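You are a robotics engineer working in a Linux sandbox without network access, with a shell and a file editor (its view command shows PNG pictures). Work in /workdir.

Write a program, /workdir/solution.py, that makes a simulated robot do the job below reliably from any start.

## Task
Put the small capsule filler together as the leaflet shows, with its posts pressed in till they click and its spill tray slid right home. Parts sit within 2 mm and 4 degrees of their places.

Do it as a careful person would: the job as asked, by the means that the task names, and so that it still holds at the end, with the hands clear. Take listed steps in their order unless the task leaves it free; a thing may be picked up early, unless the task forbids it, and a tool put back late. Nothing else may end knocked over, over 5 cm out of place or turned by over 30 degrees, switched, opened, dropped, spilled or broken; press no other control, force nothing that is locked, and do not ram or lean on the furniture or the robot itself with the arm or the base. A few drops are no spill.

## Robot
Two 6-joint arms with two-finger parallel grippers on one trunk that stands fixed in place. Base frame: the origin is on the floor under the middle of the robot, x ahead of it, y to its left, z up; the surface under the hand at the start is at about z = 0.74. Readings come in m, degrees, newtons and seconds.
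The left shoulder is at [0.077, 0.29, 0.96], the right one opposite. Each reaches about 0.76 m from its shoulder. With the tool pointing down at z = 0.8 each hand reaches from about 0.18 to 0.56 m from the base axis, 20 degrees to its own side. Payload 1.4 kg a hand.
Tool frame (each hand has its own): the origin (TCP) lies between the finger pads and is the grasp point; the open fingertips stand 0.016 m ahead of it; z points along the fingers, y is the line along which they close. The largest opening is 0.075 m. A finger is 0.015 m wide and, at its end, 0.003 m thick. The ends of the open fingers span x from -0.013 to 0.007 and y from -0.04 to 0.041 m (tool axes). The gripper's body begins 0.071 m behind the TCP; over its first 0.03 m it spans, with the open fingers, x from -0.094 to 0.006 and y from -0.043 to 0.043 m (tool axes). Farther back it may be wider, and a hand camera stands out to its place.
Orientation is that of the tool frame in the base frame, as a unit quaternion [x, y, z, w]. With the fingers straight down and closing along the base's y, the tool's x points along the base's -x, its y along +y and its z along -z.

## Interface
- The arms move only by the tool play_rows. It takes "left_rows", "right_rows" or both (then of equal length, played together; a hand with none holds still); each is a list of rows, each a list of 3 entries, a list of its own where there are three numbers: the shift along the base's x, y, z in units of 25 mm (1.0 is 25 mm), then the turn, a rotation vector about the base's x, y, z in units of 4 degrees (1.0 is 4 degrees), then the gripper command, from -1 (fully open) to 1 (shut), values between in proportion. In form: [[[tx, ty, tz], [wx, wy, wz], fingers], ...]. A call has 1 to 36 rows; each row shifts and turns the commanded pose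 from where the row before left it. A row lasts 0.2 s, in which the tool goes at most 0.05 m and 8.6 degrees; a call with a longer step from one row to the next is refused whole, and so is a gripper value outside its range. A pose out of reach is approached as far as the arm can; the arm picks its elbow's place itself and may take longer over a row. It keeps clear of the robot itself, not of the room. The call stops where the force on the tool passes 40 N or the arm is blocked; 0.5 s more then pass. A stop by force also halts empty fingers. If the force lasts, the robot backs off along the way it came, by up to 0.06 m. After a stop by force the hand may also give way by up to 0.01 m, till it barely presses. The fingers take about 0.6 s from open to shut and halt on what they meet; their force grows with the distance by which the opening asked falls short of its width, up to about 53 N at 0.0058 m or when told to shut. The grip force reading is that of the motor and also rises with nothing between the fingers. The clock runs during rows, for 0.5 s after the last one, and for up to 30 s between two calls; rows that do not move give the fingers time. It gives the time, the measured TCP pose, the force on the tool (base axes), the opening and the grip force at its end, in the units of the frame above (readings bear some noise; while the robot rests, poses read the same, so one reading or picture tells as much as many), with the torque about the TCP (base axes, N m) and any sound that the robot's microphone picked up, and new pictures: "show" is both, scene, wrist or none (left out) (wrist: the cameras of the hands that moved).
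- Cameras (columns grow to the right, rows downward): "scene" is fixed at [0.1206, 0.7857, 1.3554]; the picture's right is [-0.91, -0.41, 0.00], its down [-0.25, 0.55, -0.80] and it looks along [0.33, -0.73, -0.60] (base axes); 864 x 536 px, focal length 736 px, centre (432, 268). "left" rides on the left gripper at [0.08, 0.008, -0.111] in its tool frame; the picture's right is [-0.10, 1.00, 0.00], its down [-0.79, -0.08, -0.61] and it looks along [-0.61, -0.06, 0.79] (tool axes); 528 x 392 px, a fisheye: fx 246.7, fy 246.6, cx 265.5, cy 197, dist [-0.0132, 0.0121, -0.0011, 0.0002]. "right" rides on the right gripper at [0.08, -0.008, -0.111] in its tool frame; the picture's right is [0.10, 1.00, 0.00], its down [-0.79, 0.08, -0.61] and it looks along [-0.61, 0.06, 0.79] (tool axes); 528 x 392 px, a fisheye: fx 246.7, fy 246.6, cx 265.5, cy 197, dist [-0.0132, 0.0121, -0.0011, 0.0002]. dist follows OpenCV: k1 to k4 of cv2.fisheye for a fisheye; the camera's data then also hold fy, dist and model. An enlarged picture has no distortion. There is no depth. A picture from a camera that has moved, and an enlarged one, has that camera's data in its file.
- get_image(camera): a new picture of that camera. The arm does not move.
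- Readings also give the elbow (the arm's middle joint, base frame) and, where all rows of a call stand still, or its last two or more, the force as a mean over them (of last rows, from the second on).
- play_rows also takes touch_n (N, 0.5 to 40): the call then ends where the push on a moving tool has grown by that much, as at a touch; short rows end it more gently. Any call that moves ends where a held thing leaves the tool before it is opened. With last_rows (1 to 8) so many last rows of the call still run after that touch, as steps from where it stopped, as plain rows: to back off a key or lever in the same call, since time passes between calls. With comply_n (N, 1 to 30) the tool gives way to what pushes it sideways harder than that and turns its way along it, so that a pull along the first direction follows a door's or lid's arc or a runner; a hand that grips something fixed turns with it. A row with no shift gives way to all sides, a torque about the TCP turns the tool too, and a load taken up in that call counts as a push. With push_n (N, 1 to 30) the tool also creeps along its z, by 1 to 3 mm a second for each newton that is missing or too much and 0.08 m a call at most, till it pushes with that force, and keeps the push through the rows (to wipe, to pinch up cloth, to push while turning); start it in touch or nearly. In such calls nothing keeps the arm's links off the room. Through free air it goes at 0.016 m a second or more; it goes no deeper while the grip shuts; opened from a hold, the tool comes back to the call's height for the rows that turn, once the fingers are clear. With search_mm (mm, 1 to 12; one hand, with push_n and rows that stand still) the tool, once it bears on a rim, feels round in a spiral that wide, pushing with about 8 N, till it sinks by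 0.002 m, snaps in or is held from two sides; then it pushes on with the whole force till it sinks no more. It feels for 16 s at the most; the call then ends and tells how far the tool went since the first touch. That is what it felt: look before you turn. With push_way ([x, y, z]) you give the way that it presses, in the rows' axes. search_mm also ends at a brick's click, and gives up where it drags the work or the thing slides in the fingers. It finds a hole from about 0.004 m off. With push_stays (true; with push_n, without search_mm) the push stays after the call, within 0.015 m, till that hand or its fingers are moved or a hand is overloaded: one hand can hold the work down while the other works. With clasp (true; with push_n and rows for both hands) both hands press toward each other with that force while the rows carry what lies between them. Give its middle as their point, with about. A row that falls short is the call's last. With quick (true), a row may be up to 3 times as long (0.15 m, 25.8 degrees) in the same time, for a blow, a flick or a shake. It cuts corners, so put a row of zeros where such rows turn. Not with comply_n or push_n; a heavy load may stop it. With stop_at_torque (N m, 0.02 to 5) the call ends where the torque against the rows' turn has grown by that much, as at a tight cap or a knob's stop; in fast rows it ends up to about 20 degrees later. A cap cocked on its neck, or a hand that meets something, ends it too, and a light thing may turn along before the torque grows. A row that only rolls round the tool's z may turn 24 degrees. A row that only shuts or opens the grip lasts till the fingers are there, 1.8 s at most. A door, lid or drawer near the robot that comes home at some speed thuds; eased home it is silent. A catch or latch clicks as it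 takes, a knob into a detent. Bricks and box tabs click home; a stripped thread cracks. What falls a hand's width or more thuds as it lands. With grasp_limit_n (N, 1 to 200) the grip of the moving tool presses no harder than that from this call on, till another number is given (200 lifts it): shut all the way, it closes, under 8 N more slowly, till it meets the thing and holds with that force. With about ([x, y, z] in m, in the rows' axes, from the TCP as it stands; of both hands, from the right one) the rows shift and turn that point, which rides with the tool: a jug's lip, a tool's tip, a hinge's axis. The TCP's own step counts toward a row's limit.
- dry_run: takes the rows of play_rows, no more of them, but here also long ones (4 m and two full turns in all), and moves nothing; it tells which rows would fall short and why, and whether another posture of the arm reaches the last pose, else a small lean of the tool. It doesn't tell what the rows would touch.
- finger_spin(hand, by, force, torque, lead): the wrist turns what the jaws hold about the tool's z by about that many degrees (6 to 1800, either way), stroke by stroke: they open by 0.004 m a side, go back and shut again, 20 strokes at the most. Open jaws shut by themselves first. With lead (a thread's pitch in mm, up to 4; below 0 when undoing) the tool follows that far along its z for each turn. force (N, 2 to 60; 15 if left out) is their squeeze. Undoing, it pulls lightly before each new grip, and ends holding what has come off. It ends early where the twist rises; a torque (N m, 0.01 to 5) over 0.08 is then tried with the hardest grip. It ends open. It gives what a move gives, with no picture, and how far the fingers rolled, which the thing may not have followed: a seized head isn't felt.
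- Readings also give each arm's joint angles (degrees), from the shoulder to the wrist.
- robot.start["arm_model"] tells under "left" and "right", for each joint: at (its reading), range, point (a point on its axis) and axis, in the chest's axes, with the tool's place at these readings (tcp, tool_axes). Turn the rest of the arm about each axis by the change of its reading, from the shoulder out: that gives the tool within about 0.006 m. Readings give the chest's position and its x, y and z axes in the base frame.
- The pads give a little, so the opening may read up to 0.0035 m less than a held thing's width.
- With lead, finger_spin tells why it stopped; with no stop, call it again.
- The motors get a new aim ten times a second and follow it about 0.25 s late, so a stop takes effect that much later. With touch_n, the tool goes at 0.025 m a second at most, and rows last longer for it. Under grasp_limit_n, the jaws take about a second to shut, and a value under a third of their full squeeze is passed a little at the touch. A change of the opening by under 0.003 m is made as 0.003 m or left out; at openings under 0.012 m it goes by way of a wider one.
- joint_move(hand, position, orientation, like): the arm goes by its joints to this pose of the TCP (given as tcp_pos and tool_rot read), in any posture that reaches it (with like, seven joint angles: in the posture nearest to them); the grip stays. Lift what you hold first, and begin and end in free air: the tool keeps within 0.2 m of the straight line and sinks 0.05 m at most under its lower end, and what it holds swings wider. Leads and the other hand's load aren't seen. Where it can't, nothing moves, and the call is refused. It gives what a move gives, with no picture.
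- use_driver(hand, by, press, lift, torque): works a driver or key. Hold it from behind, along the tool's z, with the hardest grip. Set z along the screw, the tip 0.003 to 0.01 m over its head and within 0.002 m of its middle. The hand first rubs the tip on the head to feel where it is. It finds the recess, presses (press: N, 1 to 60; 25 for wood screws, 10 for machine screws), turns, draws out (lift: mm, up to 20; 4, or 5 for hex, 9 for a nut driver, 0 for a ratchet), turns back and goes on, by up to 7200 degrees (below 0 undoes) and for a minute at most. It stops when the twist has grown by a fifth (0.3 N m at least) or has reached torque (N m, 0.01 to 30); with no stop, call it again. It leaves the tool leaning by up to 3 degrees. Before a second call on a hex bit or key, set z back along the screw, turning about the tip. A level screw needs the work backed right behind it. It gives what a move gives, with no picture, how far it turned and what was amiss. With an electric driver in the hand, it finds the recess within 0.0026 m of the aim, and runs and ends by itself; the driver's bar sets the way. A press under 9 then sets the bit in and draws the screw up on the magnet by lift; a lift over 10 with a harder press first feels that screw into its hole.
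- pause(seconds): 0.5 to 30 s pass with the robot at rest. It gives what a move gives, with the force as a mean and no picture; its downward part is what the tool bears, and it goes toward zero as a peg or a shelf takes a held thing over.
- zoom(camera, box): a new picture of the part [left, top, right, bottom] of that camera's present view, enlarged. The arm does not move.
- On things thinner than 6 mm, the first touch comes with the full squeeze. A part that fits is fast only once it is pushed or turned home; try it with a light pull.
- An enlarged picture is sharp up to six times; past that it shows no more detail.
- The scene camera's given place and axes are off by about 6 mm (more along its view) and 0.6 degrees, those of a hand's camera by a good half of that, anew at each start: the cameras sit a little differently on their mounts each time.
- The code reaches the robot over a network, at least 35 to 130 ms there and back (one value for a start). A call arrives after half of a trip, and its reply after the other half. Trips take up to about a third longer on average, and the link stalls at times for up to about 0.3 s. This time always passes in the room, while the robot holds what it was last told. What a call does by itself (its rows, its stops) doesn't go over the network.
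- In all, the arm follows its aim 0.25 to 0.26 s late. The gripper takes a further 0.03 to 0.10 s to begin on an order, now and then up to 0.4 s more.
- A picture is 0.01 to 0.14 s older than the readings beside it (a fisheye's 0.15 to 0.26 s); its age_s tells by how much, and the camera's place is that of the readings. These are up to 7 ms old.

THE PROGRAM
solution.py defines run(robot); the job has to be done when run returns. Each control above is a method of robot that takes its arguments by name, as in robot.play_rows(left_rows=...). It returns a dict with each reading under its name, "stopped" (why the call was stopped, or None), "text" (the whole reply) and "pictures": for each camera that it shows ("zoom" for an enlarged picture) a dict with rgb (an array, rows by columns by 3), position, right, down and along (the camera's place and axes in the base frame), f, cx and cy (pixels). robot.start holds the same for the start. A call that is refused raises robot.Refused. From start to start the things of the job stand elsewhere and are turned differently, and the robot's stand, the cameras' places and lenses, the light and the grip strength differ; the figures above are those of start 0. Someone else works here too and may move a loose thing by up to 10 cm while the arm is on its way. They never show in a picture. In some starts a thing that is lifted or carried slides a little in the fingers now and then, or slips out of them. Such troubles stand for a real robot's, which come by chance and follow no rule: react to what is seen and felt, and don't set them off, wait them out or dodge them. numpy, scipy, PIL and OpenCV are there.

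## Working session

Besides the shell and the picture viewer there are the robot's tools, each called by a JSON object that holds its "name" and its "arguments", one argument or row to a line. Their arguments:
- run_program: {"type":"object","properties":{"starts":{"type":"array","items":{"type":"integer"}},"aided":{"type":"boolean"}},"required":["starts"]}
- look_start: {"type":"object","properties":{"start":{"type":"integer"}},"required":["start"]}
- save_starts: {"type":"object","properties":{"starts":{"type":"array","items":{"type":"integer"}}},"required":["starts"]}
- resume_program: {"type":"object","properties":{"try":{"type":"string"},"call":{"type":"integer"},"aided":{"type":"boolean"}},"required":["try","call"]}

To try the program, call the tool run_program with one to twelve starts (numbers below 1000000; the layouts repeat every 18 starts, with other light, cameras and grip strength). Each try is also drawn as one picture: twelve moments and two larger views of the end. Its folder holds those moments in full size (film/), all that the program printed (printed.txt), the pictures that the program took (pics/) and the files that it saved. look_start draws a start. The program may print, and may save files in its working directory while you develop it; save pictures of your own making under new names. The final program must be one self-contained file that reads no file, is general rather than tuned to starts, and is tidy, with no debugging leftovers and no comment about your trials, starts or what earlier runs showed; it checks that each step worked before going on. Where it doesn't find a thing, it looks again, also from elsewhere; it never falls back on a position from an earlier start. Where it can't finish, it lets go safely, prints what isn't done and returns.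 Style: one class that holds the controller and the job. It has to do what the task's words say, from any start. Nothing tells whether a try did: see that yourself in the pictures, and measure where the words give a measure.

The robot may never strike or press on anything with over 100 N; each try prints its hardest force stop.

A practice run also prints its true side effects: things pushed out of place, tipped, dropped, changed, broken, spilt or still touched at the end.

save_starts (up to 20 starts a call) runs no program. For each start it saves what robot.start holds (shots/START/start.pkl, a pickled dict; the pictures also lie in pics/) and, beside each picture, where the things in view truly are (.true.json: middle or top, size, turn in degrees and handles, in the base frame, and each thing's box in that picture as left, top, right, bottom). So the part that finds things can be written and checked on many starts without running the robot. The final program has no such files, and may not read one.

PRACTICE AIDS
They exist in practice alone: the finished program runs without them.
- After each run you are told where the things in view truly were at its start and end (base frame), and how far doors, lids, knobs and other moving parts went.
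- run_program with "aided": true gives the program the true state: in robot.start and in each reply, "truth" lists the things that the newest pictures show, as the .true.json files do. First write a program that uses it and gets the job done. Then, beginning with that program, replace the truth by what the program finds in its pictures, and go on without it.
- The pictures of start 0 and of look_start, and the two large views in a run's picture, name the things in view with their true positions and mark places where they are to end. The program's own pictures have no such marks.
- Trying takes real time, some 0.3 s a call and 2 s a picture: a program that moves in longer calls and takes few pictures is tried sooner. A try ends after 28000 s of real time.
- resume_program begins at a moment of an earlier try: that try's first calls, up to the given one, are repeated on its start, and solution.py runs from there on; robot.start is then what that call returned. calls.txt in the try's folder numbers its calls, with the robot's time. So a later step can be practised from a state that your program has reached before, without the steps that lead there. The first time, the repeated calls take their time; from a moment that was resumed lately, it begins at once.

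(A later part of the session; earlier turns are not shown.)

{"name": "run_program", "arguments": {
  "starts": [3,6,17],
  "aided": true
}}

```text
start 3: the program crashed; ended at 82 s after 40 calls; force stops 0; side effects: none; picture: runs/013_start3/film.png
truly, at the start (base frame, m): filler base middle [0.451, 0.101, 0.751], turned -52.0 degrees; spill tray middle [0.294, 0.444, 0.753], turned 111.0 degrees; spacer middle [0.286, 0.274, 0.753], turned 97.0 degrees; spacer middle [0.411, 0.507, 0.753], turned -163.0 degrees; spacer middle [0.323, 0.332, 0.753], turned -151.0 degrees; spacer middle [0.445, 0.275, 0.753], turned -111.0 degrees; narrow body plate middle [0.389, -0.136, 0.748], turned -85.0 degrees; narrow middle plate middle [0.47, -0.129, 0.748], turned -85.0 degrees; narrow capping plate middle [0.307, -0.143, 0.75], turned -85.0 degrees; narrow tamper middle [0.392, -0.314, 0.759], turned -175.0 degrees; guide post middle [0.451, 0.475, 0.777], turned -87.0 degrees; guide post middle [0.454, 0.419, 0.777], turned -87.0 degrees; guide post middle [0.456, 0.363, 0.777], turned -87.0 degrees; guide post middle [0.458, 0.307, 0.777], turned -87.0 degrees; plate tray middle [0.392, -0.172, 0.744], turned -85.0 degrees; post tray middle [0.37, 0.387, 0.747], turned -87.0 degrees
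truly, at the end (base frame, m): filler base middle [0.451, 0.101, 0.751], turned -52.0 degrees; spill tray middle [0.294, 0.444, 0.753], turned 111.0 degrees; spacer middle [0.286, 0.274, 0.753], turned 97.0 degrees; spacer middle [0.411, 0.507, 0.753], turned -163.0 degrees; spacer middle [0.323, 0.332, 0.753], turned -151.0 degrees; spacer middle [0.445, 0.275, 0.753], turned -111.0 degrees; narrow body plate middle [0.389, -0.136, 0.748], turned -85.0 degrees; narrow middle plate middle [0.47, -0.129, 0.748], turned -85.0 degrees; narrow capping plate middle [0.307, -0.143, 0.75], turned -85.0 degrees; narrow tamper middle [0.392, -0.314, 0.759], turned -175.0 degrees; guide post middle [0.451, 0.475, 0.777], turned -87.0 degrees; guide post middle [0.454, 0.419, 0.777], turned -87.0 degrees; guide post middle [0.456, 0.363, 0.777], turned -87.0 degrees; guide post middle [0.458, 0.307, 0.777], turned -87.0 degrees; filler leaflet middle [0.7, 0.089, 0.873], turned -103.0 degrees; post tray middle [0.37, 0.387, 0.747], turned -87.0 degrees
Traceback (most recent call last):
  File "solution.py", line 17, in run
    s.move(a,nudge(T,np.r_[0,0,0.03,0,0,0])); s.move(a,T,pace=15); s.log('err',difference(T,s.tool(a))/UNITS,a.bias/DEG,a.friction/DEG)
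    ~~~~~~^^^^^^^^^^^^^^^^^^^^^^^^^^^^^^^^^^
  File "/workdir/dev/job.py", line 85, in move
    sense = self.follow(arm, route, hold=2)
  File "/workdir/dev/job.py", line 78, in follow
    self.play(arm, aims, hold)
    ~~~~~~~~~^^^^^^^^^^^^^^^^^
  File "/workdir/dev/job.py", line 50, in play
    raise Trouble(f"the {arm.side} arm stopped: {self.reply['stopped'] or self.reply[short[0]]}")
job.Trouble: the left arm stopped: row 9 (row 9: the arm would meet the other arm; short by 0.014 m and 1.0 degrees)

start 6: the program ran to its end; ended at 148 s after 81 calls; force stops 0; side effects: none; picture: runs/013_start6/film.png
truly, at the start (base frame, m): filler base middle [0.439, -0.152, 0.751], turned -65.0 degrees; spill tray middle [0.275, 0.143, 0.753], turned -128.0 degrees; spacer middle [0.479, 0.27, 0.753], turned 177.0 degrees; spacer middle [0.36, 0.187, 0.753], turned 163.0 degrees; spacer middle [0.446, 0.03, 0.749], turned 179.0 degrees; spacer middle [0.51, 0.27, 0.749], turned 144.0 degrees; narrow body plate middle [0.375, -0.378, 0.748], turned -94.0 degrees; narrow middle plate middle [0.457, -0.384, 0.748], turned -94.0 degrees; narrow capping plate middle [0.293, -0.373, 0.75], turned -94.0 degrees; narrow tamper middle [0.33, -0.503, 0.761], turned -27.0 degrees; guide post middle [0.445, 0.259, 0.777], turned -90.0 degrees; guide post middle [0.445, 0.203, 0.777], turned -90.0 degrees; guide post middle [0.445, 0.147, 0.777], turned -90.0 degrees; guide post middle [0.445, 0.091, 0.777], turned -90.0 degrees; plate tray middle [0.373, -0.414, 0.744], turned -94.0 degrees; post tray middle [0.36, 0.175, 0.747], turned -90.0 degrees
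truly, at the end (base frame, m): filler base middle [0.439, -0.152, 0.751], turned -65.0 degrees; spill tray middle [0.275, 0.143, 0.753], turned -128.0 degrees; spacer middle [0.479, 0.27, 0.753], turned 177.0 degrees; spacer middle [0.36, 0.187, 0.753], turned 163.0 degrees; spacer middle [0.446, 0.03, 0.749], turned 179.0 degrees; spacer middle [0.51, 0.27, 0.749], turned 144.0 degrees; narrow body plate middle [0.375, -0.378, 0.748], turned -94.0 degrees; narrow middle plate middle [0.457, -0.384, 0.748], turned -94.0 degrees; narrow capping plate middle [0.293, -0.373, 0.75], turned -94.0 degrees; narrow tamper middle [0.33, -0.503, 0.761], turned -27.0 degrees; guide post middle [0.445, 0.259, 0.777], turned -90.0 degrees; guide post middle [0.445, 0.203, 0.777], turned -90.0 degrees; guide post middle [0.445, 0.147, 0.777], turned -90.0 degrees; guide post middle [0.445, 0.091, 0.777], turned -90.0 degrees; post tray middle [0.36, 0.175, 0.747], turned -90.0 degrees; filler leaflet middle [0.69, -0.193, 0.873], turned -96.0 degrees

start 17: the program crashed; ended at 71 s after 40 calls; force stops 0; side effects: none; picture: runs/013_start17/film.png
truly, at the start (base frame, m): filler base middle [0.528, 0.025, 0.751], turned 19.0 degrees; spill tray middle [0.367, 0.293, 0.753], turned -62.0 degrees; spacer middle [0.608, 0.192, 0.749], turned 9.0 degrees; spacer middle [0.539, 0.175, 0.746], turned 63.0 degrees; spacer middle [0.453, 0.43, 0.753], turned 16.0 degrees; spacer middle [0.518, 0.484, 0.746], turned -3.0 degrees; narrow body plate middle [0.503, -0.192, 0.748], turned -90.0 degrees; narrow middle plate middle [0.585, -0.192, 0.748], turned -90.0 degrees; narrow capping plate middle [0.421, -0.192, 0.75], turned -90.0 degrees; narrow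 tamper middle [0.502, -0.316, 0.761], turned 0.0 degrees; guide post middle [0.545, 0.409, 0.777], turned -90.0 degrees; guide post middle [0.545, 0.353, 0.777], turned -90.0 degrees; guide post middle [0.545, 0.297, 0.777], turned -90.0 degrees; guide post middle [0.545, 0.241, 0.777], turned -90.0 degrees; post tray middle [0.46, 0.325, 0.747], turned -90.0 degrees; plate tray middle [0.503, -0.228, 0.744], turned -90.0 degrees
truly, at the end (base frame, m): filler base middle [0.528, 0.025, 0.751], turned 19.0 degrees; spill tray middle [0.367, 0.293, 0.753], turned -62.0 degrees; spacer middle [0.608, 0.192, 0.749], turned 9.0 degrees; spacer middle [0.539, 0.175, 0.746], turned 63.0 degrees; spacer middle [0.453, 0.43, 0.753], turned 16.0 degrees; spacer middle [0.518, 0.484, 0.746], turned -3.0 degrees; narrow body plate middle [0.503, -0.192, 0.748], turned -90.0 degrees; narrow middle plate middle [0.585, -0.192, 0.748], turned -90.0 degrees; narrow capping plate middle [0.421, -0.192, 0.75], turned -90.0 degrees; narrow tamper middle [0.502, -0.316, 0.761], turned 0.0 degrees; guide post middle [0.545, 0.409, 0.777], turned -90.0 degrees; guide post middle [0.545, 0.353, 0.777], turned -90.0 degrees; guide post middle [0.545, 0.297, 0.777], turned -90.0 degrees; guide post middle [0.545, 0.241, 0.777], turned -90.0 degrees; filler leaflet middle [0.792, 0.112, 0.873], turned -83.0 degrees; post tray middle [0.46, 0.325, 0.747], turned -90.0 degrees
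Traceback (most recent call last):
  File "solution.py", line 17, in run
    s.move(a,nudge(T,np.r_[0,0,0.03,0,0,0])); s.move(a,T,pace=15); s.log('err',difference(T,s.tool(a))/UNITS,a.bias/DEG,a.friction/DEG)
    ~~~~~~^^^^^^^^^^^^^^^^^^^^^^^^^^^^^^^^^^
  File "/workdir/dev/job.py", line 85, in move
    sense = self.follow(arm, route, hold=2)
  File "/workdir/dev/job.py", line 78, in follow
    self.play(arm, aims, hold)
    ~~~~~~~~~^^^^^^^^^^^^^^^^^
  File "/workdir/dev/job.py", line 50, in play
    raise Trouble(f"the {arm.side} arm stopped: {self.reply['stopped'] or self.reply[short[0]]}")
job.Trouble: the left arm stopped: row 12 (row 12: the arm would meet the other arm; short by 0.005 m and 1.0 degrees)
```

```bash
cd /workdir; cat runs/013_start3/log.txt; grep -v trim runs/013_start6/log.txt; grep -v trim runs/013_start17/log.txt
```

```text
[6 4s] #1 fingers 0.81 (0.6 2.7 -0.3 yaw 0.1 tilt 1.0) 306
[6 4s] mount [-1.38 -2.59 -0.28  0.1   0.42 -0.03]
[10 6s] #2 fingers 0.84 (1.0 2.8 -0.7 yaw 0.1 tilt 0.5) 306
[10 6s] mount [-1.14 -1.98  0.49  0.35  0.09  0.13]
[12 7s] #3 post tray 0.53 0.53 0.53 0.46 (387.9 386.7 740.9 yaw 93.2 tilt 3.8) 451
[12 7s] [([0.37, 0.387, 0.747], -87.0, 0)]
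[15 9s] #4 plate tray 0.63 0.51 0.51 0.49 (392.5 -173.6 745.1 yaw 97.4 tilt 0.7) 436
[15 9s] [([0.392, -0.172, 0.744], -85.0, 0)]
[18 11s] #5 base 0.42 0.42 0.42 0.41 0.37 (464.6 88.5 749.1 yaw -50.2 tilt 4.7) 570
[18 11s] [([0.451, 0.101, 0.751], -52.0, 0)]
[20 13s] #6 base 0.45 0.35 0.34 0.32 0.31 (458.6 88.9 745.9 yaw -51.3 tilt 3.6) 518
[22 14s] #7 base 0.62 0.62 0.62 0.48 0.43 (442.2 103.2 735.8 yaw -51.8 tilt 1.0) 530
[24 16s] #8 base 0.62 0.59 0.59 0.51 0.36 (437.7 98.8 742.7 yaw -51.7 tilt 1.8) 523
[26 18s] #9 base 0.52 0.52 0.50 0.38 0.38 (432.8 100.9 739.9 yaw -51.9 tilt 0.8) 564
[28 20s] #10 base 0.55 0.55 0.55 0.44 0.39 (432.0 101.4 739.8 yaw -52.1 tilt 0.6) 468
[28 20s] cal [-0.    0.28  1.07  3.24 -0.19 -0.64] [-0.95 -2.36  0.02  0.18  0.2   0.03] (432.3 101.5 740.0 yaw -52.0 tilt 0.0)
[31 23s] #11 base 0.61 0.61 0.53 0.53 0.50 (451.3 112.1 747.1 yaw -50.2 tilt 1.8) 533
[33 25s] #12 base 0.60 0.60 0.53 0.46 0.40 (449.0 105.6 741.0 yaw -50.8 tilt 1.2) 546
[35 27s] #13 base 0.54 0.54 0.54 0.41 0.37 (443.6 101.3 741.3 yaw -51.9 tilt 0.7) 543
[37 29s] #14 base 0.55 0.55 0.55 0.42 0.33 (445.2 100.2 740.8 yaw -52.0 tilt 0.2) 528
[39 30s] #15 base 0.55 0.55 0.54 0.39 0.36 (444.4 99.5 740.3 yaw -52.5 tilt 0.1) 524
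[39 30s] cal [-0.01  0.36  0.39  1.49  0.25  2.39] [-0.68 -2.05  1.03  0.43 -0.21 -0.02] (444.3 99.8 740.0 yaw -52.8 tilt 0.0)
[40 30s] reply {'left hand out of reach, approached as far as the arm can': 'row 9 (row 9: the arm would meet the other arm; short by 0.014 m and 1.0 degrees)'}
[6 3s] #1 fingers 0.86 (1.8 4.0 0.5 yaw -0.0 tilt 0.6) 306
[6 3s] mount [-0.44 -0.67 -0.01  1.13 -0.62  0.75]
[10 5s] #2 fingers 0.79 (4.4 -7.8 -5.1 yaw 0.3 tilt 0.8) 301
[10 5s] mount [-1.44  1.85  1.39 -1.99 -0.2  -1.55]
[12 7s] #3 post tray 0.59 0.59 0.50 0.47 (351.1 175.5 734.3 yaw 82.6 tilt 2.2) 422
[12 7s] [([0.36, 0.175, 0.747], -90.0, 0)]
[15 8s] #4 plate tray 0.67 0.62 0.56 0.55 (370.5 -404.4 738.2 yaw 90.9 tilt 3.0) 397
[15 8s] [([0.373, -0.414, 0.744], -94.0, 0)]
[18 11s] #5 base 0.49 0.49 0.48 0.45 0.42 (431.2 -176.2 752.3 yaw -71.8 tilt 2.1) 563
[18 11s] [([0.439, -0.152, 0.751], -65.0, 0)]
[20 12s] #6 base 0.40 0.40 0.40 0.33 0.31 (447.3 -161.7 749.5 yaw -69.8 tilt 5.3) 559
[22 13s] #7 base 0.52 0.52 0.52 0.41 0.32 (440.9 -159.0 741.0 yaw -68.3 tilt 2.9) 563
[24 15s] #8 base 0.50 0.48 0.44 0.41 0.38 (433.2 -168.2 741.4 yaw -68.6 tilt 2.2) 507
[26 17s] #9 base 0.58 0.58 0.57 0.47 0.40 (432.4 -165.7 742.2 yaw -68.1 tilt 1.3) 501
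[28 18s] #10 base 0.58 0.58 0.58 0.40 0.38 (432.4 -164.3 741.9 yaw -67.9 tilt 1.1) 506
[28 18s] cal [ 0.01  1.01  0.14 -0.07 -1.27  3.89] [-1.15 -2.88  0.12  0.52 -0.37  0.1 ] (432.8 -163.2 740.0 yaw -67.9 tilt 0.0)
[31 21s] #11 base 0.60 0.60 0.44 0.38 0.37 (428.0 -149.2 746.7 yaw -61.1 tilt 2.9) 530
[33 23s] #12 base 0.65 0.65 0.65 0.46 0.46 (435.6 -148.0 738.3 yaw -60.7 tilt 4.0) 468
[35 25s] #13 base 0.65 0.65 0.65 0.52 0.36 (440.3 -147.1 739.1 yaw -65.1 tilt 1.0) 465
[37 27s] #14 base 0.56 0.56 0.56 0.56 0.40 (445.9 -149.4 739.7 yaw -66.0 tilt 0.3) 532
[39 29s] #15 base 0.63 0.63 0.63 0.48 0.43 (445.6 -149.6 740.2 yaw -65.8 tilt 0.5) 528
[39 29s] cal [ 0.01 -0.66  1.33 -3.05  1.07  2.98] [-5.41  7.29  4.4  -0.15  0.53 -0.19] (445.1 -149.6 740.0 yaw -65.5 tilt 0.0)
[41 30s] err [-0.52  0.43  1.32 -0.04  0.06 -0.06] [-0.1  -0.45  0.56 -0.39 -0.04 -0.09] [0.34 0.72 0.43 0.48 0.37 0.36]
[46 32s] down [-0.71  0.99 -1.47]
[48 32s] err [0.16 0.99 0.23 0.09 0.39 0.15] [-0.08 -0.32  0.41 -0.25 -0.05 -0.08] [0.33 0.67 0.33 0.38 0.38 0.35]
[52 34s] down [-0.73  0.69 -0.24]
[54 35s] err [ 0.7  -0.36 -0.24  0.29  0.07 -0.2 ] [-0.08 -0.25  0.34 -0.24 -0.04 -0.05] [0.33 0.7  0.28 0.32 0.38 0.37]
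[56 35s] down [-0.58  1.86 -1.14]
[58 36s] err [-0.42  2.21 -2.19  0.24  0.15 -0.04] [-0.05 -0.27  0.42 -0.3  -0.02  0.02] [0.31 0.69 0.34 0.33 0.4  0.42]
[61 37s] down [-1.57  1.03 -1.13]
[63 38s] err [-0.59 -0.2   0.05 -0.07  0.16 -0.09] [-0.05 -0.28  0.34 -0.19 -0.02  0.02] [0.31 0.7  0.28 0.38 0.4  0.42]
[66 39s] down [-1.06  1.25 -0.42]
[68 40s] err [-0.09  1.53 -1.   -0.03  0.16  0.02] [-0.09 -0.29  0.38 -0.19 -0.02 -0.03] [0.34 0.7  0.31 0.41 0.4  0.45]
[71 41s] down [-1.23  1.02  0.07]
[73 42s] err [-1.3   1.12 -2.24 -0.04  0.32  0.04] [-0.1  -0.31  0.43 -0.27  0.   -0.06] [0.33 0.68 0.38 0.42 0.41 0.43]
[75 43s] down [-0.88  0.9  -1.19]
[77 44s] err [ 0.77  0.76 -1.88  0.05  0.19  0.27] [-0.1  -0.26  0.38 -0.31  0.   -0.09] [0.33 0.71 0.42 0.42 0.41 0.41]
[81 45s] down [-1.54  1.35  0.89]
[6 3s] #1 fingers 0.85 (-2.5 0.6 6.6 yaw 0.0 tilt 0.5) 312
[6 3s] mount [ 1.72 -0.59 -6.31 -0.01  0.36  0.  ]
[10 5s] #2 fingers 0.77 (-6.3 2.1 3.6 yaw -0.1 tilt 0.6) 313
[10 5s] mount [ 5.13 -1.48 -4.62  0.15  0.48  0.22]
[12 7s] #3 post tray 0.62 0.59 0.51 0.51 (479.9 331.4 747.0 yaw 87.0 tilt 4.3) 468
[12 7s] [([0.46, 0.325, 0.747], -90.0, 0)]
[15 8s] #4 plate tray 0.53 0.53 0.46 0.37 (508.9 -221.8 743.1 yaw 91.3 tilt 2.4) 367
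[15 8s] [([0.503, -0.228, 0.744], -90.0, 0)]
[18 11s] #5 base 0.46 0.46 0.46 0.46 0.30 (547.1 6.7 743.7 yaw 15.2 tilt 4.0) 571
[18 11s] [([0.528, 0.025, 0.751], 19.0, 0)]
[20 12s] #6 base 0.37 0.36 0.36 0.35 0.23 (541.9 6.3 739.2 yaw 15.6 tilt 6.0) 570
[22 13s] #7 base 0.44 0.43 0.43 0.42 0.27 (529.5 11.7 746.3 yaw 17.5 tilt 0.8) 500
[24 15s] #8 base 0.47 0.46 0.45 0.45 0.35 (538.8 15.0 739.7 yaw 17.5 tilt 4.4) 522
[26 17s] #9 base 0.56 0.56 0.56 0.48 0.29 (518.4 13.8 741.2 yaw 19.2 tilt 2.7) 542
[28 18s] #10 base 0.56 0.56 0.56 0.48 0.29 (514.1 14.2 740.3 yaw 18.3 tilt 1.5) 542
[28 18s] cal [ 0.08  0.92 -0.77  3.97 -1.88  1.57] [ 3.83  0.27 -5.26  0.4  -0.73  0.03] (511.3 13.5 740.0 yaw 17.7 tilt 0.0)
[31 21s] #11 base 0.47 0.47 0.47 0.43 0.36 (524.6 35.0 745.8 yaw 20.7 tilt 3.9) 566
[33 23s] #12 base 0.43 0.43 0.43 0.37 0.36 (539.7 39.5 736.6 yaw 22.3 tilt 2.5) 565
[35 25s] #13 base 0.47 0.45 0.44 0.43 0.40 (528.8 40.1 747.4 yaw 17.1 tilt 1.1) 549
[37 26s] #14 base 0.61 0.61 0.52 0.43 0.36 (526.4 33.9 741.7 yaw 19.4 tilt 2.0) 501
[39 27s] #15 base 0.65 0.62 0.62 0.40 0.40 (530.5 23.4 740.7 yaw 16.3 tilt 1.6) 551
[39 27s] cal [-0.    0.17  0.89  0.35  2.94  3.74] [ 6.88 -2.18 -2.98 -0.08 -0.35  0.06] (526.8 21.6 740.0 yaw 15.7 tilt 0.0)
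[40 28s] reply {'left hand out of reach, approached as far as the arm can': 'row 12 (row 12: the arm would meet the other arm; short by 0.005 m and 1.0 degrees)'}
```

```bash
cd /workdir; ls; ls dev; wc -l dev/*.py solution.py; cat dev/vis.py
```

```text
a.txt
b.txt
dev
pics
runs
shots
solution.py
start0
truth.py
__pycache__
arms.py
cal0.pkl
cal0.py
cal1.py
debug.py
dlib.py
fit0.py
geo1.py
geo2.py
geo3.py
job.py
kin.py
models.py
mont.py
old
rect.py
shapes.py
v.py
vis.py
vis_old.py
   97 dev/arms.py
   32 dev/cal0.py
   32 dev/cal1.py
   46 dev/debug.py
   61 dev/dlib.py
   68 dev/fit0.py
   14 dev/geo1.py
   48 dev/geo2.py
   49 dev/geo3.py
  207 dev/job.py
   30 dev/kin.py
   40 dev/models.py
   16 dev/mont.py
   14 dev/rect.py
   87 dev/shapes.py
   11 dev/v.py
  341 dev/vis.py
  300 dev/vis_old.py
   18 solution.py
 1511 total
from types import SimpleNamespace as Record

import cv2
import numpy as np
from scipy.optimize import approx_fprime, least_squares
from scipy.spatial import ConvexHull
from scipy.spatial.transform import Rotation

MM = 0.001
DEG = np.pi / 180
UP = np.array([0.0, 0.0, 1.0])
UNITS = np.array([MM, MM, MM, DEG, DEG, DEG])
SCALE = np.array([MM, MM, MM, 1, 1, 1])
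HUES = {"red": (0, 14), "orange": (23, 12), "yellow": (46, 13), "blue": (215, 25)}


# ---- frames

def turn(vector):
    return cv2.Rodrigues(np.asarray(vector, float))[0]


def turn_vector(matrix):
    return cv2.Rodrigues(np.ascontiguousarray(matrix))[0].ravel()


def pose(place=(0, 0, 0), axes=None):
    result = np.eye(4)
    result[:3, 3] = place
    if axes is not None:
        result[:3, :3] = axes
    return result


def flat_pose(x, y, z, yaw=0.0):
    return pose((x, y, z), turn(UP * yaw))


def inverse(frame):
    return pose(-frame[:3, :3].T @ frame[:3, 3], frame[:3, :3].T)


def carry(frame, points):
    return np.asarray(points) @ frame[:3, :3].T + frame[:3, 3]


def nudge(frame, step):
    """Shift a frame by step[:3] and turn it about its own origin by step[3:]."""
    return pose(frame[:3, 3] + step[:3], turn(step[3:]) @ frame[:3, :3])


def difference(frame, origin):
    """The step that nudges origin onto frame."""
    return np.r_[frame[:3, 3] - origin[:3, 3], turn_vector(frame[:3, :3] @ origin[:3, :3].T)]


def heading(frame):
    return np.arctan2(frame[1, 0], frame[0, 0])


def wrap(angle, period=2 * np.pi):
    return (angle + period / 2) % period - period / 2


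def unit(vectors):
    return vectors / np.maximum(np.linalg.norm(vectors, axis=-1, keepdims=True), 1e-12)


# ---- shapes: edges as rows of point and direction, convex solids, upright rods (given in mm)

def line(a, b, step=2.5):
    a, b = np.array(a, float), np.array(b, float)
    count = max(1, round(np.linalg.norm(b - a) / step))
    return np.c_[a + (np.arange(count)[:, None] + 0.5) / count * (b - a), np.tile(unit(b - a), (count, 1))]


def path(corners, step=2.5):
    return np.vstack([line(a, b, step) for a, b in zip(corners, corners[1:])])


def ring(x, y, z, radius, count=16, arc=(0, 360)):
    angle = (arc[0] + (np.arange(count) + 0.5) / count * (arc[1] - arc[0])) * DEG
    c, s = np.cos(angle), np.sin(angle)
    return np.c_[x + radius * c, y + radius * s, z + 0 * c, -s, c, 0 * c]


def outline(half_x, half_y, z, radius=0.0, y=0.0, step=2.5):
    a, b = half_x - radius, half_y - radius
    edges = [line((-a, y + s * half_y, z), (a, y + s * half_y, z), step) for s in (1, -1)]
    edges += [line((s * half_x, y - b, z), (s * half_x, y + b, z), step) for s in (1, -1)]
    if radius > 2:
        for k, (sx, sy) in enumerate(((1, 1), (-1, 1), (-1, -1), (1, -1))):
            edges.append(ring(sx * a, y + sy * b, z, radius, 3, (90 * k, 90 * k + 90)))
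    return np.vstack(edges)


def mirrored(edges):
    return np.vstack([edges, edges * [-1, 1, 1, -1, 1, 1]])


def hull(points):
    convex = ConvexHull(np.array(points, float) * MM)
    return Record(corners=convex.points[convex.vertices], planes=np.unique(convex.equations.round(7), axis=0))


def block(xs, ys, zs):
    return hull([(x, y, z) for x in xs for y in ys for z in zs])


def prism(edges, z0, z1):
    return hull([(x, y, z) for x, y in edges[:, :2] for z in (z0, z1)])


def cylinder(radius, z0, z1):
    return prism(ring(0, 0, 0, radius, 20), z0, z1)


def shape(edges, solids=(), rods=(), colour=None, spots=((0, 0, 0),)):
    """A rod is (x, y, z0, z1, radius). The spots are places on the top that show the colour."""
    return Record(edges=np.vstack(edges) * SCALE, solids=list(solids), rods=np.reshape(rods, (-1, 5)).astype(float),
                  colour=colour, spots=np.array(spots, float)[:, :3] * MM)


def joined(whole, part, place):
    """The shape of a whole with a part set on it at a place (mm)."""
    x, y, z = place
    shift = np.array(place) * MM
    solids = [Record(corners=solid.corners + shift, planes=solid.planes - np.outer(solid.planes[:, :3] @ shift, (0, 0, 0, 1)))
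              for solid in part.solids]
    return Record(edges=np.vstack([whole.edges, part.edges + np.r_[shift, 0, 0, 0]]), solids=whole.solids + solids,
                  rods=np.vstack([whole.rods, part.rods + (x, y, z, z, 0)]), colour=None, spots=whole.spots)


def edges_seen(part, frame, view):
    """The edges of a part that it does not hide from the view itself, in the part's own frame."""
    eye = carry(inverse(frame), view.camera[:3, 3])
    edges = [part.edges]
    for x, y, z0, z1, radius in part.rods:
        offset = eye[:2] / MM - (x, y)
        opening = np.arccos(min(1.0, radius / np.linalg.norm(offset)))
        for angle in np.arctan2(offset[1], offset[0]) + np.array([opening, -opening]):
            px, py = x + radius * np.cos(angle), y + radius * np.sin(angle)
            edges.append(line((px, py, z0), (px, py, z1), 1.5) * SCALE)
    edges = np.vstack(edges)
    for solid in part.solids:
        at_edge = edges[:, :3] @ solid.planes[:, :3].T + solid.planes[:, 3] + 0.1 * MM
        slope = (eye - edges[:, :3]) @ solid.planes[:, :3].T
        cut = -at_edge / np.where(np.abs(slope) < 1e-12, 1e-12, slope)
        edges = edges[np.where(slope < 0, cut, 0).max(1).clip(0) >= np.where(slope >= 0, cut, 1).min(1)]
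    return edges


# ---- pictures

def camera_frame(picture):
    axes = np.array([picture["right"], picture["down"], picture["along"]]).T
    return pose(picture["position"], Rotation.from_matrix(axes).as_matrix())


def make_view(picture, camera):
    rgb = picture["rgb"]
    tone = cv2.GaussianBlur(np.log(rgb.astype(np.float32) + 25), (0, 0), 0.9)
    grain = float(np.median(np.linalg.norm(tone[:, 2:] - tone[:, :-2], axis=2)))
    clear = np.zeros(rgb.shape[:2], np.uint8)
    clear[3:-3, 3:-3] = 1
    return Record(rgb=rgb, tone=tone, floor=3 * max(grain, 0.004) + 0.02, f=picture["f"], camera=camera, clear=clear,
                  centre=np.array([picture["cx"], picture["cy"]]) - 0.5)


def project(view, points):
    local = carry(inverse(view.camera), points)
    return view.f * local[..., :2] / np.maximum(local[..., 2:], 1e-3) + view.centre


def on_plane(view, pixels, z):
    flat = (np.asarray(pixels, float) - view.centre) / view.f
    way = np.concatenate([flat, np.ones_like(flat[..., :1])], -1) @ view.camera[:3, :3].T
    return view.camera[:3, 3] + way * ((z - view.camera[2, 3]) / np.minimum(way[..., 2:], -1e-3))


def is_clear(view, pixels):
    spot = np.clip(pixels + 0.5, 0, np.array(view.clear.shape[::-1]) - 1).astype(int)
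    return view.clear[spot[..., 1], spot[..., 0]] > 0


def covered(view, part, frame, margin=1.2 * MM):
    """The view without what lies behind a part."""
    clear = view.clear.copy()
    width = int(2 * margin * view.f / np.linalg.norm(frame[:3, 3] - view.camera[:3, 3])) + 4
    for solid in part.solids:
        corners = cv2.convexHull(project(view, carry(frame, solid.corners)).clip(-2e4, 2e4).astype(np.int32))
        cv2.fillConvexPoly(clear, corners, 0)
        cv2.polylines(clear, [corners], True, 0, width)
    return Record(**{**vars(view), "clear": clear})


def in_picture(view, frame, edges):
    """Pixels, edge normals, and how a nudge of the frame moves each edge along its normal."""
    world = carry(frame, edges[:, :3])
    local = carry(inverse(view.camera), world)
    depth = np.maximum(local[:, 2:], 1e-3)
    flat = local[:, :2] / depth
    way = edges[:, 3:] @ frame[:3, :3].T @ view.camera[:3, :3]
    tangent = unit(way[:, :2] - flat * way[:, 2:])
    normal = np.c_[-tangent[:, 1], tangent[:, 0]]
    pull = (np.c_[normal, -(normal * flat).sum(1)] * view.f / depth) @ view.camera[:3, :3].T
    return view.f * flat + view.centre, normal, np.c_[pull, np.cross(world - frame[:3, 3], pull)]


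def edge_peaks(view, pixels, normals, span):
    """Offsets and strengths (0 to 1) of the picture's edges across each model edge."""
    offsets = np.arange(-span - 2, span + 2.1, 1.0)
    along = np.c_[normals[:, 1], -normals[:, 0]]
    profile = 0
    for slide in (-1.5, 0, 1.5):
        spots = ((pixels + slide * along)[:, None] + offsets[:, None] * normals[:, None]).astype(np.float32)
        profile = profile + cv2.remap(view.tone, spots[..., 0], spots[..., 1], cv2.INTER_LINEAR,
                                      borderMode=cv2.BORDER_REPLICATE) / 3
    slope = np.linalg.norm(profile[:, 2:] - profile[:, :-2], axis=2)
    before, middle, after = slope[:, :-2], slope[:, 1:-1], slope[:, 2:]
    places = offsets[2:-2] + 0.5 * ((before - after) / np.minimum(before - 2 * middle + after, -1e-9)).clip(-1, 1)
    strength = middle ** 2 / (middle ** 2 + view.floor ** 2) * (middle / (middle + 0.1) + 1) / 2
    return places, strength * ((middle >= before) & (middle > after))


def spread(shift, lift, tilt, yaw):
    """A covariance from deviations in mm and degrees."""
    return np.diag(np.square(np.array([shift, shift, lift, tilt, tilt, yaw]) * UNITS))


def refine(sights, frame, prior, blur=2.0, about=None):
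    """Fit a frame to (view, shape) pairs. prior is its covariance about `about`, blur the first tolerance in mm.

    The result holds the frame, the share of edges found, their count and the fit's information matrix."""
    about = frame if about is None else about
    prior_weight = np.linalg.inv(prior)
    seen = [(view, edges_seen(part, frame, view)) for view, part in sights]
    result = Record(frame=frame, score=0.0, count=0, info=np.zeros((6, 6)))
    for width in (blur, 0.7 * blur, 0.45 * blur, 0.3 * blur, 0.2, 0.15):
        data = []
        for view, edges in seen:
            pixels, normals, jacobian = in_picture(view, frame, edges)
            keep = is_clear(view, pixels)
            if keep.sum() >= 10:
                sigma = max(0.7, max(width, 0.15) * MM * np.median(np.linalg.norm(jacobian[keep, :3], axis=1)))
                data.append((jacobian[keep], sigma) + edge_peaks(view, pixels[keep], normals[keep], int(3 * sigma + 2)))
        if not data:
            return Record(frame=frame, score=0.0, count=0, info=np.zeros((6, 6)))
        step, offset = np.zeros(6), difference(frame, about)
        for _ in range(4):
            info, gradient, found, count = np.zeros((6, 6)), np.zeros(6), 0.0, 0
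            for jacobian, sigma, places, strength in data:
                belief = strength * np.exp(-0.5 * ((places - (jacobian @ step)[:, None]) / sigma) ** 2)
                total = belief.sum(1)
                weight = total / (total + 0.15) / (2 * sigma) ** 2
                info += jacobian.T @ (jacobian * weight[:, None])
                gradient += jacobian.T @ (weight * (belief * places).sum(1) / (total + 1e-12))
                found += belief.max(1).sum()
                count += len(total)
            step = np.linalg.solve(info + prior_weight, gradient - prior_weight @ offset)
        frame = nudge(frame, step)
        result = Record(frame=frame, score=found / count, count=count, info=info)
    return result


def edge_layers(view, corner, cell, size):
    """How near each cell of a level grid lies to an edge of the picture, for eight directions."""
    dx, dy = (cv2.Sobel(view.tone, cv2.CV_32F, *order) / 4 for order in ((1, 0), (0, 1)))
    xx, yy, xy = (cv2.GaussianBlur((a * b) @ np.ones(3, np.float32), (0, 0), 0.7) for a, b in ((dx, dx), (dy, dy), (dx, dy)))
    angle = 0.5 * np.arctan2(2 * xy, xx - yy)
    power = np.hypot(xx - yy, 2 * xy)
    columns, rows = np.meshgrid(*(np.arange(n, dtype=np.float32) for n in power.shape[::-1]))
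    sides = [cv2.remap(power, columns + s * np.cos(angle), rows + s * np.sin(angle), cv2.INTER_LINEAR) for s in (1, -1)]
    crest = (power >= np.maximum(*sides)) & (power > 0.2 * view.floor ** 2) & (view.clear > 0)
    pixels = np.c_[columns[crest], rows[crest]]
    here = on_plane(view, pixels, corner[2])
    way = on_plane(view, pixels + np.c_[-np.sin(angle[crest]), np.cos(angle[crest])], corner[2]) - here
    weight = power[crest] / (power[crest] + view.floor ** 2) * np.linalg.norm(way, axis=1) / cell
    cells = np.round((here - corner)[:, :2] / cell).astype(int)
    keep = ((cells >= 0) & (cells < size)).all(1)
    index, weight, angle = cells[keep] @ (size, 1), weight[keep], np.arctan2(way[keep, 1], way[keep, 0])
    layers = []
    for k in range(8):
        layer = np.bincount(index, weight * np.cos(angle - k * np.pi / 8) ** 16, size * size).reshape(size, size)
        layer = np.minimum(cv2.GaussianBlur(layer.astype(np.float32), (0, 0), 1.0) * 2.5, 1)
        layers.append(layer - cv2.blur(layer, (11, 11)))
    return layers


def colour_layer(view, corner, cell, size, colour):
    """Which cells of a level grid show a colour."""
    pixels = project(view, corner + cell * np.moveaxis(np.mgrid[:size, :size, :1][..., 0], 0, -1)).astype(np.float32)
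    rgb = cv2.remap(cv2.blur(view.rgb, (3, 3)), pixels[..., 0], pixels[..., 1], cv2.INTER_LINEAR, borderMode=cv2.BORDER_REPLICATE)
    hue, saturation, value = cv2.split(cv2.cvtColor(rgb.astype(np.float32) + 2, cv2.COLOR_RGB2HSV))
    if colour in HUES:
        middle, width = HUES[colour]
        match = (np.abs(wrap(hue - middle, 360)) < width) & (saturation > 0.3)
    elif colour == "black":
        match = (value < 0.65 * np.percentile(view.rgb.max(2), 70)) & (saturation < 0.55)
    elif colour == "white":
        pale = value * (1 - saturation)
        match = (pale > 1.12 * cv2.morphologyEx(pale, cv2.MORPH_OPEN, np.ones((int(0.024 / cell),) * 2))) & (saturation < 0.35)
    else:
        match = saturation < 0.35
    return (match & is_clear(view, pixels)).astype(np.float32)


def search(view, part, frame, reach, yaws, prior, cell=1.5, tries=3):
    """Fits of a part, best first, from level shifts within reach (mm) at each of the yaws (degrees)."""
    height = np.median(carry(frame, part.spots)[:, 2])
    middle = on_plane(view, project(view, np.r_[frame[:2, 3], height]), height)
    patterns = []
    for yaw in yaws:
        turned = nudge(frame, np.r_[0, 0, 0, UP * yaw * DEG])
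        edges = edges_seen(part, turned, view)
        edges = edges[::len(edges) // 200 + 1]
        here, ahead, spots = (on_plane(view, project(view, carry(turned, points)), height) - middle
                              for points in (edges[:, :3], edges[:, :3] + MM * edges[:, 3:], part.spots))
        layer = np.round(np.arctan2(*(ahead - here)[:, 1::-1].T) / (np.pi / 8)).astype(int) % 8
        patterns.append((turned, layer, *(np.round(points[:, :2] / (cell * MM)).astype(int) for points in (here, spots))))
    steps = int(reach / cell)
    border = min(400, max(np.abs(np.vstack(pattern[2:])).max() for pattern in patterns) + 8)
    grid = (middle - np.array([1, 1, 0]) * (steps + border) * cell * MM, cell * MM, 2 * (steps + border) + 1)
    layers = edge_layers(view, *grid)
    tints = colour_layer(view, *grid, part.colour) if part.colour else np.ones_like(layers[0])
    guesses, span = [], 2 * steps + 1
    for turned, layer, cells, spots in patterns:
        cells, spots = (np.clip(points + border, 0, 2 * border) for points in (cells, spots))
        tint = sum(tints[i:i + span, j:j + span] for i, j in spots) / len(spots)
        scores = sum(layers[k][i:i + span, j:j + span] for k, (i, j) in zip(layer, cells)) / len(layer) * np.minimum(0.1 + 1.5 * tint, 1)
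        for _ in range(tries):
            i, j = np.unravel_index(scores.argmax(), scores.shape)
            guesses.append((scores[i, j], tint[i, j], nudge(turned, np.array([i - steps, j - steps, 0, 0, 0, 0]) * cell * MM)))
            scores[max(0, i - 2):i + 3, max(0, j - 2):j + 3] = -1
    fits = []
    for _, tint, guess in sorted(guesses, key=lambda guess: -guess[0])[:tries]:
        fit = refine([(view, part)], guess, prior, cell)
        whole = len(edges_seen(part, fit.frame, view))
        fit.score *= min(0.4 + 1.5 * tint, 1) * min(1, fit.count / (0.4 * whole))
        fits.append(fit)
    return sorted(fits, key=lambda fit: -fit.score)
```

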